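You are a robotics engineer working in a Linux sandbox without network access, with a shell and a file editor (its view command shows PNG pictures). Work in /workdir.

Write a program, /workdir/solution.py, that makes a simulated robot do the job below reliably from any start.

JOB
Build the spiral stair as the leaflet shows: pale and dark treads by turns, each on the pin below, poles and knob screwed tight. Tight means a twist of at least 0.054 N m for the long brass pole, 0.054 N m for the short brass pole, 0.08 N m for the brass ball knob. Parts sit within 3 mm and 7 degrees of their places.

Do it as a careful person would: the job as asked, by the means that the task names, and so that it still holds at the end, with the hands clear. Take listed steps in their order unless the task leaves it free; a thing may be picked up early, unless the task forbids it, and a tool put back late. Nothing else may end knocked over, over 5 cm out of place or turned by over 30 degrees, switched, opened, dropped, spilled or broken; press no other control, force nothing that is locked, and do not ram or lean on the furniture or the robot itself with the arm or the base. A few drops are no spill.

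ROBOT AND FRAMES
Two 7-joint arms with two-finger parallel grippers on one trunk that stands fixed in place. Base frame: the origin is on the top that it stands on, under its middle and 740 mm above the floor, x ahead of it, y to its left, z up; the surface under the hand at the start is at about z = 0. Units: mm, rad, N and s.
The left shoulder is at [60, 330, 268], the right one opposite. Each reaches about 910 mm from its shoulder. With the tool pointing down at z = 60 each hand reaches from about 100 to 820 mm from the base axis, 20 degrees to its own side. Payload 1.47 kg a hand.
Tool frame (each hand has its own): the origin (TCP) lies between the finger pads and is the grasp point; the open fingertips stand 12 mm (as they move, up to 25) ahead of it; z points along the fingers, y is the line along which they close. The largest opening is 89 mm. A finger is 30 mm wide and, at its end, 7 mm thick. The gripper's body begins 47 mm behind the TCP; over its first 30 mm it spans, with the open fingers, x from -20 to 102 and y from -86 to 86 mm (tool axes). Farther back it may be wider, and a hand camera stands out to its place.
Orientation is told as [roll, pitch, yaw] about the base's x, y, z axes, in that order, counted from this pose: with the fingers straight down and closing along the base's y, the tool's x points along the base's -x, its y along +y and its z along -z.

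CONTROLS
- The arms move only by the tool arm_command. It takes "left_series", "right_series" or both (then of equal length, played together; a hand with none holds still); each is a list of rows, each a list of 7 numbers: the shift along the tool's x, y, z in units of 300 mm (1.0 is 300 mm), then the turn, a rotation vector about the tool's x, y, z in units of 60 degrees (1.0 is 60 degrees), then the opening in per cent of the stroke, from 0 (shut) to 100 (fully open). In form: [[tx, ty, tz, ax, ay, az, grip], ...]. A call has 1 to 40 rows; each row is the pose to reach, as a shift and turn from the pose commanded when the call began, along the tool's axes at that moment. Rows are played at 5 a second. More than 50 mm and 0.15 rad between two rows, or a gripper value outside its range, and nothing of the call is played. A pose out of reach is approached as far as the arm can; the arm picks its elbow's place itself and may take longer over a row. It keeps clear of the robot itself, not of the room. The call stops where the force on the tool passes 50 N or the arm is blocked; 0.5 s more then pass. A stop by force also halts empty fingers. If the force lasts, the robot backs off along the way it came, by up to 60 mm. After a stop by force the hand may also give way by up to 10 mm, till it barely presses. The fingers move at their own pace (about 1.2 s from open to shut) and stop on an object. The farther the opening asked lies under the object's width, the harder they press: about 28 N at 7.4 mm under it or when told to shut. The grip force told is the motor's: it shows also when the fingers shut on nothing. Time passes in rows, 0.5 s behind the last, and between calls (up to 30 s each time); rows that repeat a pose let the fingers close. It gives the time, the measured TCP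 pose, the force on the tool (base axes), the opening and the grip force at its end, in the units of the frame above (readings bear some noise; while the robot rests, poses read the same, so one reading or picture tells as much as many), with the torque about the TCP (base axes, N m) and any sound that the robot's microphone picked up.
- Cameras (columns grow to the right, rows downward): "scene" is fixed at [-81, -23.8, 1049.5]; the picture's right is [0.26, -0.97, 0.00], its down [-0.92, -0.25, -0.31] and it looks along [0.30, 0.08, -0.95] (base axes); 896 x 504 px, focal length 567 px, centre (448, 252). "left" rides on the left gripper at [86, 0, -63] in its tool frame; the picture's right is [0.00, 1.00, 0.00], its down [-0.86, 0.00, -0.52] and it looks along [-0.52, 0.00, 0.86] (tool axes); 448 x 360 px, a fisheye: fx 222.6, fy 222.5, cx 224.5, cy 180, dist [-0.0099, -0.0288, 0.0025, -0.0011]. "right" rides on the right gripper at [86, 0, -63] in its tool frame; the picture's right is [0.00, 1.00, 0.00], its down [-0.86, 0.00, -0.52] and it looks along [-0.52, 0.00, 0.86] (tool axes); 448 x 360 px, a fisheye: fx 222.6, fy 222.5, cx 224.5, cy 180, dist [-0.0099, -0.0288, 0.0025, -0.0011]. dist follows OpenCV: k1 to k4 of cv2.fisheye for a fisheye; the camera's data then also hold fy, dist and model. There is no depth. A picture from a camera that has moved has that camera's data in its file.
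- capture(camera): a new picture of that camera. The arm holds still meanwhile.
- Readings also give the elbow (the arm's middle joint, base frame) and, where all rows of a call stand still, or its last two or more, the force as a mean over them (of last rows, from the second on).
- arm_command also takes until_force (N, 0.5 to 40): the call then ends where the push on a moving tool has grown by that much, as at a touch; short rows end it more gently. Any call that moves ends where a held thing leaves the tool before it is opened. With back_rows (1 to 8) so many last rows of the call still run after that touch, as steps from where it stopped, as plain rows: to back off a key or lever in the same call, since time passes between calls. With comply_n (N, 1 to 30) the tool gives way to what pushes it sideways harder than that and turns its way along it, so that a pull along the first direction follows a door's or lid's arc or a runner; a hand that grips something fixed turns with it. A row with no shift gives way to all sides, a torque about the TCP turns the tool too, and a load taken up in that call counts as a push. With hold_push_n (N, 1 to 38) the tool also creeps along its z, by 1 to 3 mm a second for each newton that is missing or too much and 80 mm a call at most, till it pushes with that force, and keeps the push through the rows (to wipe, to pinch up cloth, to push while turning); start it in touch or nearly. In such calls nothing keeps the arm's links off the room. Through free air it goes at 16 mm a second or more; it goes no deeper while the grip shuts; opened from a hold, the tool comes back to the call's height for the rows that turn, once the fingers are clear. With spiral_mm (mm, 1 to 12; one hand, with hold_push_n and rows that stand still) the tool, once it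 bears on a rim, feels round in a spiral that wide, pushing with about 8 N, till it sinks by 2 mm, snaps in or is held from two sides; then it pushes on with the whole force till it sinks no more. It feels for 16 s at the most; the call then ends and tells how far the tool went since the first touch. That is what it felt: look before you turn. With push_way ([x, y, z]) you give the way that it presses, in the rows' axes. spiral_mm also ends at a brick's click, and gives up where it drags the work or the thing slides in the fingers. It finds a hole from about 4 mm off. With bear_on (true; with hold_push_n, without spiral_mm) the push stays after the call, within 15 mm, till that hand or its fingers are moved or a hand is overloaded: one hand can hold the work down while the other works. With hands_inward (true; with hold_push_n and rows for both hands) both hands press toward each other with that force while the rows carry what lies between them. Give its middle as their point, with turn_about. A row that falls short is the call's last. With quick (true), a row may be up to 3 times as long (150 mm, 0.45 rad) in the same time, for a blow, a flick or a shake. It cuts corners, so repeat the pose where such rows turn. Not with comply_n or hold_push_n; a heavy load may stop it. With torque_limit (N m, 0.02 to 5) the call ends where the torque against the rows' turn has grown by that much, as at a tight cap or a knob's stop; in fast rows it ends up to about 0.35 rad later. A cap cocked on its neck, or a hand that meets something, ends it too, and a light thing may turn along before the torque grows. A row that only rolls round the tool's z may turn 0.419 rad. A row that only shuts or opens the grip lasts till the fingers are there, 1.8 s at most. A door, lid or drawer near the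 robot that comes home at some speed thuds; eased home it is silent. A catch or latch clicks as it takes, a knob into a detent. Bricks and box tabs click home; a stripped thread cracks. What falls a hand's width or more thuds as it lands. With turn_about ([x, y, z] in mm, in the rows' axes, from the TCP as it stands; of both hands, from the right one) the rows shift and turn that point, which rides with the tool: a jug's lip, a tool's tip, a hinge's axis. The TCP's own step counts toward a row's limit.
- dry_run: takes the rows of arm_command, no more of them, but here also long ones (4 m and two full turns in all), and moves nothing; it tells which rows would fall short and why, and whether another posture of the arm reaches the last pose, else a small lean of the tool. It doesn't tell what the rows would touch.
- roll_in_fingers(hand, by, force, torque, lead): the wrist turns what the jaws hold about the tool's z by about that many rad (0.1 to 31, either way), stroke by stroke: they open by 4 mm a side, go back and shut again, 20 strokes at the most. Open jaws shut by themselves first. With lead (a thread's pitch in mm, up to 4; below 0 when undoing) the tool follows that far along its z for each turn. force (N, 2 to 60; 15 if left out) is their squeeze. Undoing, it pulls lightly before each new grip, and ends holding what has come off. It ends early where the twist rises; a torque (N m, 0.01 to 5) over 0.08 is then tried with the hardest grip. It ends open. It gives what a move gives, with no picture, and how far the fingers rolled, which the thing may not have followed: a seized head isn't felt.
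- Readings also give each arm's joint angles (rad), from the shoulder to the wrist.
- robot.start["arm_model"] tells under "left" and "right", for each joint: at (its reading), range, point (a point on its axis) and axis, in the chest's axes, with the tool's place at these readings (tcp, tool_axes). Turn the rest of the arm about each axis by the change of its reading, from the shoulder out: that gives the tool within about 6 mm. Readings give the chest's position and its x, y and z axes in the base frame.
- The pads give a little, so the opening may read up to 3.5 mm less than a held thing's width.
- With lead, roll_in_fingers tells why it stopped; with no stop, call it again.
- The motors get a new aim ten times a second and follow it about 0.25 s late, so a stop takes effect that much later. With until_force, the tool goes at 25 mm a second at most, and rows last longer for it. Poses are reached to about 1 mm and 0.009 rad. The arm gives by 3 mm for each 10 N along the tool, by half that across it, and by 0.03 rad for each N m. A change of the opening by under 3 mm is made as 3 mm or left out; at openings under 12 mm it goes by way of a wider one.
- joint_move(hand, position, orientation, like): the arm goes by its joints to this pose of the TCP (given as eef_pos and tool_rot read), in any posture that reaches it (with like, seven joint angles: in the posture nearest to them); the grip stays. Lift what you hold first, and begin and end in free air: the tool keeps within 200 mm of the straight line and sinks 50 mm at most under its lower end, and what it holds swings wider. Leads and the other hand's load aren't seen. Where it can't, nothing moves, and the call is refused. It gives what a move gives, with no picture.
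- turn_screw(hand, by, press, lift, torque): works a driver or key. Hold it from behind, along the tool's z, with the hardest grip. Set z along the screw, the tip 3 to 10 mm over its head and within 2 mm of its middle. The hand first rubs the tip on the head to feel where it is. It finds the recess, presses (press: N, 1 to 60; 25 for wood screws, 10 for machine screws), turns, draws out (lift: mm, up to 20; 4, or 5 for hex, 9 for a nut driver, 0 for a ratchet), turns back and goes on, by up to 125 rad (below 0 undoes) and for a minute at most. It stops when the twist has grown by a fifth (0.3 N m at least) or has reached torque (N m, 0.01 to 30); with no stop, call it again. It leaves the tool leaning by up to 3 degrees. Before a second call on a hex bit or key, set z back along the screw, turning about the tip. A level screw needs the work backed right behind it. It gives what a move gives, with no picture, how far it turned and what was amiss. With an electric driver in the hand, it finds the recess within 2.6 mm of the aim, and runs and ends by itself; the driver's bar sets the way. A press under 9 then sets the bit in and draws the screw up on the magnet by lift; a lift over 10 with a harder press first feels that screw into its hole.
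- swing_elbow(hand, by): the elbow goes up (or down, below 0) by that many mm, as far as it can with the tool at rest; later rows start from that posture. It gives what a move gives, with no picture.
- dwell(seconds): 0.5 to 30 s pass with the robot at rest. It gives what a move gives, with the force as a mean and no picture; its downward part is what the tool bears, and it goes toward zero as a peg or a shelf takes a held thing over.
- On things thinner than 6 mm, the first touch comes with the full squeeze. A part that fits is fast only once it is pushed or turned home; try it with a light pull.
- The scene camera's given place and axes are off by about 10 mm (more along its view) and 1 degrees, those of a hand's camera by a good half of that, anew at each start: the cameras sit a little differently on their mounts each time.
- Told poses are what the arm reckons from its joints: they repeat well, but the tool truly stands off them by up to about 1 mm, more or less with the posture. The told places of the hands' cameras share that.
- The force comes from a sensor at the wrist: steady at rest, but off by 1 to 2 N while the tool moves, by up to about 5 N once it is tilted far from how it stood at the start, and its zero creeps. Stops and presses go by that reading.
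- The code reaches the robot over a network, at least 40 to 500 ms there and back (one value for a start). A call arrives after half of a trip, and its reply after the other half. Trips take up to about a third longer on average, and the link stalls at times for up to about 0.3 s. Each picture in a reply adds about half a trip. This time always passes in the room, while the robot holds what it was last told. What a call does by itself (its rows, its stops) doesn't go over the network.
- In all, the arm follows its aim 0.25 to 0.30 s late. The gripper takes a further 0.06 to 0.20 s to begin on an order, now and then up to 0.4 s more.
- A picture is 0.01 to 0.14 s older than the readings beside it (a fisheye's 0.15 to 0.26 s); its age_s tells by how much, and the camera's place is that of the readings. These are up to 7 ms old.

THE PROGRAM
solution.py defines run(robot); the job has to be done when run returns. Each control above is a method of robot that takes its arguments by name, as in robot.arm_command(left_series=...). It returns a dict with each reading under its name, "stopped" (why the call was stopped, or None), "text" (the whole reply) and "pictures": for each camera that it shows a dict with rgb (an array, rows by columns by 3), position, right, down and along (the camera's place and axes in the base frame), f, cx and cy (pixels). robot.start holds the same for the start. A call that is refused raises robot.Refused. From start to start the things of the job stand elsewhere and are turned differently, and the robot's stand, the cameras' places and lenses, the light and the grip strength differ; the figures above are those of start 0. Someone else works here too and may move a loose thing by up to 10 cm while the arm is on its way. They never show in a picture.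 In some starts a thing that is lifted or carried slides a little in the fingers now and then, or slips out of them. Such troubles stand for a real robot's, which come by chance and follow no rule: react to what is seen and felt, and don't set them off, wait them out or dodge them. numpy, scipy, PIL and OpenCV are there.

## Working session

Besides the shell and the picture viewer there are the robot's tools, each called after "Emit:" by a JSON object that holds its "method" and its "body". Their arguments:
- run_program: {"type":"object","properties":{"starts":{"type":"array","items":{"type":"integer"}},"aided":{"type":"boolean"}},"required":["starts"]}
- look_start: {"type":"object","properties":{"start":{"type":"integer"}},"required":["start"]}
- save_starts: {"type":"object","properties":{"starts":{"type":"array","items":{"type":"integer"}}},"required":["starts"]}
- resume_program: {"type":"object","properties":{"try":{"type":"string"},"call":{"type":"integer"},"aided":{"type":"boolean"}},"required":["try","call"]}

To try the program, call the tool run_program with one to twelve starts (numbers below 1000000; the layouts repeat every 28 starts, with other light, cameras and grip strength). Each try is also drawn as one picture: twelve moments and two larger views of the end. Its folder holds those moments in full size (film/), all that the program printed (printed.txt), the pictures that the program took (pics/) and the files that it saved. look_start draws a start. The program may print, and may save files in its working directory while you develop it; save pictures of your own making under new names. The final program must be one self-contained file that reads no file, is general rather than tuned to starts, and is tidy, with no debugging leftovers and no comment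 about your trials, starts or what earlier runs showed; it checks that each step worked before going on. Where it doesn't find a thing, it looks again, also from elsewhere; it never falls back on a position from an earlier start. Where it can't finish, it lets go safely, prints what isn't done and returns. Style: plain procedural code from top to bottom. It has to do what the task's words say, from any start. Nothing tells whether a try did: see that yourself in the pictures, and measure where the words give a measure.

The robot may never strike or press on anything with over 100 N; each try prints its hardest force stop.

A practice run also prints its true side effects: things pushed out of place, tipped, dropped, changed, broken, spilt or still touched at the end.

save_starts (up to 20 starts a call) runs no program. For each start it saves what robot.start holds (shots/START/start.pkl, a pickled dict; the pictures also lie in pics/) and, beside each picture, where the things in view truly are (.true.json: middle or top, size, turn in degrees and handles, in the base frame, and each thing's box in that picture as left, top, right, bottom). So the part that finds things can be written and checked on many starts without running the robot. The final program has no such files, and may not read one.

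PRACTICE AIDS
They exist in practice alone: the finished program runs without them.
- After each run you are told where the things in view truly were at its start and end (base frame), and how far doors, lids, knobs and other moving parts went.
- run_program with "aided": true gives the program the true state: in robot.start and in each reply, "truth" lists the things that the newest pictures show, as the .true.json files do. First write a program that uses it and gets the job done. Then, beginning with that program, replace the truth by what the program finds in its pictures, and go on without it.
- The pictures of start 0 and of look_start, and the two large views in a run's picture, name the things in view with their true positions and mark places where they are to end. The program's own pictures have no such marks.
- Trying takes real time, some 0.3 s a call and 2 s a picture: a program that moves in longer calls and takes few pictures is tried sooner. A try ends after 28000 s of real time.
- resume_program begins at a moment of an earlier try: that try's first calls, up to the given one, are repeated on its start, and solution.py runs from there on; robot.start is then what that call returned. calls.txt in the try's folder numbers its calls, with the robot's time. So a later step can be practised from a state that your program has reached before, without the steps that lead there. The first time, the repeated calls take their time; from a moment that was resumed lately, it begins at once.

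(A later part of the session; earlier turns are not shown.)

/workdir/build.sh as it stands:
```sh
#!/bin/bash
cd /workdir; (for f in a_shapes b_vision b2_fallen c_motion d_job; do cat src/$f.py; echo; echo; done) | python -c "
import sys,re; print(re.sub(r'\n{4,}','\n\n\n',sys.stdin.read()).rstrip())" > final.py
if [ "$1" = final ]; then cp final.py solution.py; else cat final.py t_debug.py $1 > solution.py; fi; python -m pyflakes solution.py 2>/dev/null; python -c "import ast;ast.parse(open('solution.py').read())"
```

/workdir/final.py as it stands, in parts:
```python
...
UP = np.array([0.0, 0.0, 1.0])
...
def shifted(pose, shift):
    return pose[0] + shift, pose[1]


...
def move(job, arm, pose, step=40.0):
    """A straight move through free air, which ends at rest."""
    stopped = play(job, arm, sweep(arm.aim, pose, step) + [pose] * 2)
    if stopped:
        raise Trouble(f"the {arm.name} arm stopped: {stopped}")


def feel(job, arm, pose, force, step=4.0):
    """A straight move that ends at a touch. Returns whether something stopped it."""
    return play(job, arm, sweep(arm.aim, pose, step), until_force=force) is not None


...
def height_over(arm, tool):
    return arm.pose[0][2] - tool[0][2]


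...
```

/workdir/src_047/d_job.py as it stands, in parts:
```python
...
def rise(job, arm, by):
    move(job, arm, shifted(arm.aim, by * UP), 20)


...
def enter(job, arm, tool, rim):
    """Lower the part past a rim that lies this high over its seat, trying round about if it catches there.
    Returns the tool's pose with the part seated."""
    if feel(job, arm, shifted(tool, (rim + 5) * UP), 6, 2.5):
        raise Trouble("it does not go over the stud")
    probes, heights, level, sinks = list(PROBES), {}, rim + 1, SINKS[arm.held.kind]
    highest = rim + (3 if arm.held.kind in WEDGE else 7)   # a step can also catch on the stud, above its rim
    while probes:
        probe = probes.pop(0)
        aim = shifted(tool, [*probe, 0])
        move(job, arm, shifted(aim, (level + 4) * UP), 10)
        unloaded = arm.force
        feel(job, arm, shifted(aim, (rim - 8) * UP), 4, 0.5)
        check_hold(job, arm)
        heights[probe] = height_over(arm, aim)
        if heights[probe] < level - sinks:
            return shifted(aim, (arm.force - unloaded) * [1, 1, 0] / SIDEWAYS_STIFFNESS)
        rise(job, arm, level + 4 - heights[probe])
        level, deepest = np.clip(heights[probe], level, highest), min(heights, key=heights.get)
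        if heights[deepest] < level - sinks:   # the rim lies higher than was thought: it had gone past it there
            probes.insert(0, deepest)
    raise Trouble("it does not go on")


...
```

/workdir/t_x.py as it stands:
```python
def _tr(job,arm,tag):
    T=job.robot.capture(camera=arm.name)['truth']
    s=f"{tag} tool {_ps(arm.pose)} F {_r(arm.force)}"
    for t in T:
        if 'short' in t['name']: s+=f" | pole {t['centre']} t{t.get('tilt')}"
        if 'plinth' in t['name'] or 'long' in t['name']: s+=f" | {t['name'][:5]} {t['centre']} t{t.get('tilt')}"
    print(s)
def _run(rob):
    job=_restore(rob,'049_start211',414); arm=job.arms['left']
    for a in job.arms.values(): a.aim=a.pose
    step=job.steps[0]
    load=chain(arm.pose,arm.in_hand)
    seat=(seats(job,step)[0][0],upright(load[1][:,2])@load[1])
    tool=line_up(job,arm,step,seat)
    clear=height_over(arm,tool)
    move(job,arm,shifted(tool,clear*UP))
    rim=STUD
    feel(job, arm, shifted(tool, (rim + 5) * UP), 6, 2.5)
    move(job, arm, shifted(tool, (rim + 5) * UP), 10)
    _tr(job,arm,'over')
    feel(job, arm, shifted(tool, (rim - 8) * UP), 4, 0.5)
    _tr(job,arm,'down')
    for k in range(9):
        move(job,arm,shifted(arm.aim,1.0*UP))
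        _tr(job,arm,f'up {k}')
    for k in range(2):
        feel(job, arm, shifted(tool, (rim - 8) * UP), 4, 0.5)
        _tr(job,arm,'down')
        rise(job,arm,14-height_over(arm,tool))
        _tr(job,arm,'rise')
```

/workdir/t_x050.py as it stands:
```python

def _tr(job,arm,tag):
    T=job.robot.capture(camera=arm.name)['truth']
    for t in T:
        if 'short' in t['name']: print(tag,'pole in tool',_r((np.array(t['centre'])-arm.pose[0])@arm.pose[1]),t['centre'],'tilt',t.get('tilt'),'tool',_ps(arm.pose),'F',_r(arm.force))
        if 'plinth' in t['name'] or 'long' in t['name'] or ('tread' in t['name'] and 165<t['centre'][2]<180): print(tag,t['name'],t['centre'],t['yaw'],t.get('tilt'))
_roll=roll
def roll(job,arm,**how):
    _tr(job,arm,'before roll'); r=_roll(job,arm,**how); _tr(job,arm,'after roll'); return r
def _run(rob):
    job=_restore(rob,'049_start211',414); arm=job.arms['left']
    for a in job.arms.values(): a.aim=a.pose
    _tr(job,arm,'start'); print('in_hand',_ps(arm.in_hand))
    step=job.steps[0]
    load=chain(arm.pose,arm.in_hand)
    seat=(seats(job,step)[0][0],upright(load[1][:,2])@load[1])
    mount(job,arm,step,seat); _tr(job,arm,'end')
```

```bash
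cd /workdir && cp final_048.py solution.py; cat runs/051_start211/debug.txt | cut -c1-260
```

```text
  [417] see_load q0.58/0.64 d[1.0, 0.2, 0.0] r[-0.2, -0.1, 0.0] w11.7
  [417] line_up stair [324.3, 20.9, 10.0] y0.1 l0.0 axis [323.8, 20.4, 158.0] tool [324.5, 20.9, 235.2] y30.1 l179.8
over tool [324.5, 20.7, 249.2] y30.1 l180.0 F [0.0, 0.2, -0.5] | long  [324.0, 20.0, 103.0] t0 | pole [325.0, 21.0, 218.0] t1 | slate [324.0, 20.0, 29.0] t0
  [422] feel True off [-0.3, -0.8, 4.6] F[-0.4, -0.2, 1.0] w11.7
down tool [324.2, 20.1, 240.8] y30.1 l180.0 F [-0.4, -0.2, 1.0] | long  [324.0, 21.0, 103.0] t0 | pole [325.0, 21.0, 209.0] t0 | slate [324.0, 20.0, 29.0] t0
up 0 tool [324.2, 20.4, 240.8] y30.1 l179.8 F [-1.4, -2.3, -1.5] | long  [324.0, 21.0, 103.0] t0 | pole [325.0, 21.0, 209.0] t0 | slate [324.0, 21.0, 29.0] t0
up 1 tool [324.4, 20.6, 242.8] y30.1 l180.0 F [-0.3, 0.2, -0.4] | long  [324.0, 21.0, 103.0] t0 | pole [325.0, 21.0, 211.0] t0 | slate [324.0, 21.0, 29.0] t0
up 2 tool [324.4, 20.4, 243.2] y30.1 l180.0 F [-0.4, 0.3, -0.4] | long  [324.0, 21.0, 103.0] t0 | pole [325.0, 21.0, 212.0] t0 | slate [324.0, 21.0, 29.0] t0
up 3 tool [324.3, 20.5, 244.5] y30.1 l180.0 F [-0.2, 0.4, -0.1] | long  [324.0, 21.0, 103.0] t0 | pole [325.0, 21.0, 213.0] t0 | slate [324.0, 21.0, 29.0] t0
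up 4 tool [324.2, 20.8, 245.7] y30.1 l180.0 F [-0.1, 0.3, -0.5] | long  [324.0, 21.0, 103.0] t0 | pole [325.0, 21.0, 214.0] t0 | slate [324.0, 21.0, 29.0] t0
up 5 tool [324.1, 20.6, 246.3] y30.1 l180.0 F [-0.2, 0.2, -0.5] | long  [324.0, 21.0, 103.0] t0 | pole [325.0, 21.0, 215.0] t0 | slate [324.0, 21.0, 29.0] t0
up 6 tool [325.0, 21.0, 247.9] y30.1 l180.0 F [-0.3, -0.1, -0.6] | long  [324.0, 21.0, 103.0] t0 | pole [325.0, 21.0, 216.0] t0 | slate [324.0, 21.0, 29.0] t0
up 7 tool [325.1, 20.8, 248.6] y30.1 l180.0 F [-0.1, 0.0, -0.7] | long  [324.0, 21.0, 103.0] t0 | pole [325.0, 21.0, 217.0] t0 | slate [324.0, 21.0, 29.0] t0
up 8 tool [324.9, 21.0, 249.3] y30.1 l180.0 F [0.2, 0.2, -0.7] | long  [324.0, 21.0, 103.0] t0 | pole [325.0, 21.0, 218.0] t0 | slate [324.0, 21.0, 29.0] t0
  [442] feel True off [-0.2, -0.3, 4.6] F[-1.0, -1.4, -1.9] w11.7
down tool [324.3, 20.6, 240.8] y30.1 l179.9 F [-1.0, -1.4, -1.9] | long  [324.0, 21.0, 103.0] t0 | pole [325.0, 21.0, 209.0] t0 | slate [324.0, 21.0, 29.0] t0
rise tool [325.1, 20.9, 250.0] y30.1 l179.5 F [0.0, 0.3, -0.6] | long  [325.0, 25.0, 103.0] t0 | pole [326.0, 21.0, 218.0] t0 | slate [325.0, 25.0, 29.0] t0
  [446] feel True off [0.7, -0.1, 10.7] F[-0.1, 0.0, 1.0] w11.7
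down tool [325.2, 20.8, 246.9] y30.1 l179.6 F [-0.1, 0.0, 1.0] | long  [325.0, 25.0, 103.0] t0 | pole [326.0, 21.0, 215.0] t0 | slate [325.0, 25.0, 29.0] t0
rise tool [324.7, 21.5, 249.0] y30.1 l179.4 F [-0.2, 0.2, -0.5] | long  [325.0, 25.0, 103.0] t0 | pole [325.0, 22.0, 217.0] t0 | slate [325.0, 25.0, 29.0] t0
calls 449 real 41 robot None
```

```bash
cd /workdir && python3 - <<'EOF'
s=open('t_x.py').read()
i=s.index("    _tr(job,arm,'over')")
s=s[:i]+'''    for st in (0.5,0.5,0.5,0.5,1,1,1,1,1,2,2,2):
        move(job, arm, shifted(tool, (rim + 5) * UP), 10)
        feel(job, arm, shifted(tool, (rim - 8) * UP), 4, 0.5)
        move(job,arm,shifted(arm.aim,(14-height_over(arm,tool))*UP),st)
        _tr(job,arm,f'rise {st}')
'''
open('t_x.py','w').write(s)
EOF
./build.sh t_x.py
```

```text
(no output)
```

Emit:
{"method": "resume_program", "body": {"try": "048_start211", "call": 416, "aided": true}}

```text
start 211: the program ran to its end; ended at 1150 s after 54 calls; force stops 0; side effects: ss top is still touched; picture: runs/052_start211/film.png
truly, at the start (base frame, mm): pale maple tread middle [151.0, -215.0, 34.0], turned 28.0 degrees; dark walnut tread middle [260.0, 170.0, 42.0], turned 107.0 degrees; pale maple tread middle [361.0, -122.0, 42.0], turned -15.0 degrees; dark walnut tread middle [466.0, 278.0, 42.0], turned -15.0 degrees; pale maple tread middle [465.0, 102.0, 42.0], turned 110.0 degrees; dark walnut tread middle [202.0, -117.0, 42.0], turned 80.0 degrees; pale maple tread middle [256.0, 278.0, 42.0], turned -15.0 degrees; dark walnut tread middle [337.0, -231.0, 42.0], turned 148.0 degrees; pale maple tread middle [466.0, -122.0, 42.0], turned -15.0 degrees; dark walnut tread middle [361.0, 278.0, 42.0], turned -15.0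 degrees; pale maple tread middle [361.0, 178.0, 42.0], turned -15.0 degrees; railed landing middle [478.0, -268.0, 45.0], turned 26.0 degrees; long brass pole middle [438.0, 365.0, 74.0], turned 90.0 degrees; short brass pole middle [382.0, 365.0, 58.0], turned 90.0 degrees; brass ball knob middle [290.0, 365.0, 26.0], turned 90.0 degrees; teal t-shirt middle [303.0, 545.0, 34.0], its own corners (two of the hem, then the upper outer ends) [[372.0, 545.0, 2.0], [316.0, 545.0, 1.0], [275.0, 639.0, 1.0], [362.0, 463.0, 5.0]], the middle of its top edge [212.0, 550.0, 2.0], 21% lying open
truly, at the end (base frame, mm): pale maple tread middle [150.0, -215.0, 34.0], turned 28.0 degrees; dark walnut tread middle [340.0, -8.0, 156.0], turned -90.0 degrees; pale maple tread middle [297.0, 37.0, 71.0], turned 120.0 degrees; dark walnut tread middle [466.0, 278.0, 42.0], turned -15.0 degrees; pale maple tread middle [353.0, 4.0, 173.0], turned -60.0 degrees; dark walnut tread middle [292.0, 21.0, 88.0], turned 150.0 degrees; pale maple tread middle [256.0, 278.0, 42.0], turned -15.0 degrees; dark walnut tread middle [308.0, -7.0, 121.0], turned -150.0 degrees; pale maple tread middle [296.0, 5.0, 104.0], turned -180.0 degrees; dark walnut tread middle [361.0, 278.0, 42.0], turned -15.0 degrees; pale maple tread middle [324.0, -12.0, 139.0], turned -120.0 degrees; railed landing middle [478.0, -268.0, 45.0], turned 26.0 degrees; long brass pole middle [325.0, 21.0, 103.0], turned 76.0 degrees; short brass pole middle [326.0, 21.0, 216.0], turned 86.0 degrees; brass ball knob middle [290.0, 365.0, 26.0], turned 90.0 degrees; slate plinth middle [325.0, 21.0, 29.0], turned -90.0 degrees
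END calls 468 real 97 left 7
```

```bash
cd /workdir && cp final_048.py solution.py; cat runs/052_start211/debug.txt | cut -c1-260
```

```text
  [417] see_load q0.58/0.64 d[1.0, 0.2, 0.0] r[-0.2, -0.1, 0.0] w11.7
  [417] line_up stair [324.3, 20.9, 10.0] y0.1 l0.0 axis [323.8, 20.4, 158.0] tool [324.5, 20.9, 235.2] y30.1 l179.8
  [422] feel True off [-0.6, -0.6, 4.5] F[-0.1, 0.2, 0.3] w11.7
rise 0.5 tool [324.8, 20.8, 249.1] y30.1 l180.0 F [-0.2, 0.2, -0.7] | long  [324.0, 21.0, 103.0] t0 | pole [325.0, 21.0, 218.0] t0 | slate [324.0, 21.0, 29.0] t0
  [426] feel True off [0.2, 0.4, 9.1] F[-0.5, 0.1, -0.3] w11.7
rise 0.5 tool [324.9, 21.6, 249.4] y30.1 l179.3 F [0.2, 0.3, -0.6] | long  [324.0, 21.0, 103.0] t0 | pole [326.0, 22.0, 218.0] t1 | slate [324.0, 21.0, 29.0] t0
  [430] feel True off [-0.3, -0.2, 4.5] F[-1.4, -2.0, -0.5] w11.7
rise 0.5 tool [325.0, 20.9, 249.2] y30.1 l180.0 F [0.0, 0.3, -0.5] | long  [324.0, 21.0, 103.0] t0 | pole [325.0, 21.0, 217.0] t0 | slate [324.0, 21.0, 29.0] t0
  [434] feel True off [-0.2, -0.5, 4.6] F[-2.6, 0.2, 0.5] w11.7
rise 0.5 tool [325.3, 21.3, 249.0] y30.1 l179.5 F [0.1, 0.2, -0.5] | long  [324.0, 21.0, 103.0] t0 | pole [326.0, 22.0, 217.0] t1 | slate [324.0, 21.0, 29.0] t0
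  [438] feel True off [0.1, -0.2, 4.7] F[-2.1, -1.2, -0.8] w11.7
rise 1 tool [325.6, 21.7, 249.1] y30.1 l179.6 F [-0.1, 0.4, -0.9] | long  [325.0, 21.0, 103.0] t0 | pole [326.0, 22.0, 217.0] t1 | slate [325.0, 21.0, 29.0] t0
  [442] feel True off [0.6, 0.6, 8.2] F[-0.7, -0.5, -0.9] w11.7
rise 1 tool [325.4, 21.4, 250.5] y30.1 l179.6 F [-0.2, -0.1, -0.6] | long  [325.0, 21.0, 103.0] t0 | pole [326.0, 22.0, 218.0] t1 | slate [325.0, 21.0, 29.0] t0
  [446] feel True off [-0.1, -0.4, 4.9] F[-0.8, -0.4, 0.5] w11.7
rise 1 tool [324.7, 21.6, 249.5] y30.1 l179.5 F [-0.2, 0.1, -0.6] | long  [325.0, 21.0, 103.0] t0 | pole [325.0, 22.0, 216.0] t0 | slate [325.0, 21.0, 29.0] t0
  [450] feel True off [-0.3, -0.2, 5.8] F[-0.6, -1.1, -0.4] w11.7
rise 1 tool [325.2, 21.3, 248.9] y30.0 l179.5 F [-0.2, 0.0, -0.7] | long  [325.0, 21.0, 103.0] t0 | pole [326.0, 21.0, 216.0] t1 | slate [325.0, 21.0, 29.0] t0
  [454] feel True off [0.1, 0.4, 5.8] F[-1.2, -1.9, -1.3] w11.7
rise 1 tool [325.4, 21.7, 249.6] y30.0 l179.7 F [0.1, 0.1, -0.7] | long  [325.0, 21.0, 103.0] t0 | pole [326.0, 22.0, 217.0] t1 | slate [325.0, 21.0, 29.0] t0
  [458] feel True off [-0.1, -0.1, 6.0] F[-1.1, -0.1, 0.3] w11.7
rise 2 tool [325.0, 21.5, 249.0] y30.0 l179.5 F [0.1, 0.3, -0.5] | long  [325.0, 21.0, 103.0] t0 | pole [326.0, 22.0, 216.0] t0 | slate [325.0, 21.0, 29.0] t0
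  [462] feel True off [-0.1, 0.0, 6.0] F[-1.3, -1.3, -1.6] w11.7
rise 2 tool [325.3, 21.1, 248.9] y30.0 l179.5 F [-0.2, 0.3, -0.8] | long  [325.0, 21.0, 103.0] t0 | pole [326.0, 21.0, 216.0] t0 | slate [325.0, 21.0, 29.0] t0
  [466] feel True off [0.4, -0.2, 6.2] F[-1.1, -0.4, -2.5] w11.7
rise 2 tool [325.5, 21.2, 249.3] y30.0 l179.8 F [-0.2, 0.5, -0.7] | long  [325.0, 21.0, 103.0] t0 | pole [326.0, 21.0, 216.0] t0 | slate [325.0, 21.0, 29.0] t0
calls 468 real 97 robot None
```

```bash
cd /workdir && python3 - <<'EOF'
p='src/d_job.py'
s=open(p).read()
old="        rise(job, arm, level + 4 - heights[probe])\n"
new="        move(job, arm, shifted(arm.aim, (level + 4 - heights[probe]) * UP), 1)   # slowly: a thread may hold on and jerk the stair\n"
assert s.count(old)==1
open(p,'w').write(s.replace(old,new))
EOF
awk '{ if (length($0)>m) m=length($0) } END {print m}' final_048.py; grep -n "slowly: a thread" src/d_job.py | awk '{print length($0)}'; cp t_x050.py t_x.py; ./build.sh t_x.py
```

```text
131
134
```

Emit:
{"method": "resume_program", "body": {"try": "048_start211", "call": 416, "aided": true}}

```text
start 211: the program ran to its end; ended at 1140 s after 22 calls; force stops 0; side effects: none; picture: runs/053_start211/film.png
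truly, at the start (base frame, mm): pale maple tread middle [151.0, -215.0, 34.0], turned 28.0 degrees; dark walnut tread middle [260.0, 170.0, 42.0], turned 107.0 degrees; pale maple tread middle [361.0, -122.0, 42.0], turned -15.0 degrees; dark walnut tread middle [466.0, 278.0, 42.0], turned -15.0 degrees; pale maple tread middle [465.0, 102.0, 42.0], turned 110.0 degrees; dark walnut tread middle [202.0, -117.0, 42.0], turned 80.0 degrees; pale maple tread middle [256.0, 278.0, 42.0], turned -15.0 degrees; dark walnut tread middle [337.0, -231.0, 42.0], turned 148.0 degrees; pale maple tread middle [466.0, -122.0, 42.0], turned -15.0 degrees; dark walnut tread middle [361.0, 278.0, 42.0], turned -15.0 degrees; pale maple tread middle [361.0, 178.0, 42.0], turned -15.0 degrees; railed landing middle [478.0, -268.0, 45.0], turned 26.0 degrees; long brass pole middle [438.0, 365.0, 74.0], turned 90.0 degrees; short brass pole middle [382.0, 365.0, 58.0], turned 90.0 degrees; brass ball knob middle [290.0, 365.0, 26.0], turned 90.0 degrees; teal t-shirt middle [303.0, 545.0, 34.0], its own corners (two of the hem, then the upper outer ends) [[372.0, 545.0, 2.0], [316.0, 545.0, 1.0], [275.0, 639.0, 1.0], [362.0, 463.0, 5.0]], the middle of its top edge [212.0, 550.0, 2.0], 21% lying open
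truly, at the end (base frame, mm): pale maple tread middle [150.0, -215.0, 34.0], turned 28.0 degrees; dark walnut tread middle [340.0, -8.0, 156.0], turned -90.0 degrees; pale maple tread middle [297.0, 37.0, 71.0], turned 120.0 degrees; dark walnut tread middle [466.0, 278.0, 42.0], turned -15.0 degrees; pale maple tread middle [352.0, 3.0, 173.0], turned -60.0 degrees; dark walnut tread middle [292.0, 21.0, 88.0], turned 150.0 degrees; pale maple tread middle [256.0, 278.0, 42.0], turned -15.0 degrees; dark walnut tread middle [308.0, -7.0, 121.0], turned -150.0 degrees; pale maple tread middle [296.0, 5.0, 104.0], turned -180.0 degrees; dark walnut tread middle [361.0, 278.0, 42.0], turned -15.0 degrees; pale maple tread middle [324.0, -12.0, 138.0], turned -119.0 degrees; railed landing middle [478.0, -268.0, 45.0], turned 26.0 degrees; short brass pole middle [324.0, 21.0, 206.0], turned 39.0 degrees; brass ball knob middle [290.0, 365.0, 26.0], turned 90.0 degrees; yellow duster middle [384.0, -495.0, 16.0], its own corners [[398.0, -522.0, 1.0], [309.0, -489.0, 1.0], [392.0, -546.0, 21.0], [520.0, -530.0, 1.0]], 28% lying open; slate plinth middle [324.0, 21.0, 29.0], turned -90.0 degrees
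END calls 436 real 102 left 7
```

```bash
cd /workdir && cp final_048.py solution.py; cat runs/053_start211/debug.txt | cut -c1-200 | grep -v "maple\|long brass"
```

```text
start pole in tool [-0.1, -0.2, 31.9] [344.0, 31.0, 222.0] tilt 1 tool [343.8, 31.1, 253.9] y30.1 l180.0 F [0.1, 0.0, -0.1]
start slate plinth [324.0, 20.0, 29.0] -90.0 0
in_hand [-0.0, 0.0, 77.1] y30.2 l179.8
  [418] see_load q0.61/0.64 d[1.3, 0.1, 0.0] r[-0.1, -0.3, 0.0] w11.7
  [418] line_up stair [324.3, 20.8, 10.0] y0.1 l0.0 axis [323.7, 20.2, 158.0] tool [325.0, 20.9, 235.2] y30.1 l179.8
  [422] feel True off [-0.8, -0.2, 4.6] F[-1.6, -1.4, -1.2] w11.7
  [425] feel True off [0.8, 0.6, 10.1] F[-0.4, 0.4, 0.9] w11.7
  [428] feel True off [-0.5, -0.6, 4.8] F[-1.1, 0.3, 0.3] w11.7
  [430] feel True off [0.5, -0.0, 5.7] F[-0.1, 0.1, 0.7] w11.7
before roll pole in tool [-0.3, 0.2, 31.9] [325.0, 21.0, 209.0] tilt 1 tool [324.9, 20.9, 240.9] y30.1 l179.6 F [-0.1, 0.1, 0.7]
before roll slate plinth [324.0, 21.0, 29.0] -90.0 0
    432 roll_in_fingers ['time: 1134.3', 'fingers rolled: 18.85', 'strokes: 8', 'stopped: the twist at the wrist rose to the torque asked for'] [324.6, 20.8, 237.1] [330.8, -380.1, 249.9]
after roll pole in tool [0.2, 0.6, 31.1] [324.0, 21.0, 206.0] tilt 0 tool [324.6, 20.8, 237.1] y43.4 l179.8 F [-0.1, 0.3, 0.1]
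after roll slate plinth [324.0, 21.0, 29.0] -90.0 0
end pole in tool [0.4, 0.8, 94.6] [324.0, 21.0, 206.0] tilt 0 tool [324.9, 21.0, 300.6] y43.5 l179.8 F [0.1, 0.3, 0.2]
calls 436 real 102 robot None
```

```bash
cd /workdir && python3 - <<'EOF'
p='src/d_job.py'
s=open(p).read()
s=s.replace("   # slowly: a thread may hold on and jerk the stair","   # slowly, or a thread jerks the stair along")
open(p,'w').write(s)
EOF
./build.sh final && cp solution.py final_054.py && diff final_048.py final_054.py; python3 -m py_compile solution.py && md5sum solution.py && grep -n "open(\|pickle\|truth\|import" solution.py; cp -r src src_054
```

```text
1669c1669
<         rise(job, arm, level + 4 - heights[probe])
---
>         move(job, arm, shifted(arm.aim, (level + 4 - heights[probe]) * UP), 1)   # slowly, or a thread jerks the stair along
38575edc6b8724f381b14a9df4e4b88a  solution.py
6:from itertools import product
7:from types import SimpleNamespace as Record
9:import cv2
10:import numpy as np
11:from scipy.spatial.distance import cdist
12:from scipy.spatial.transform import Rotation
```

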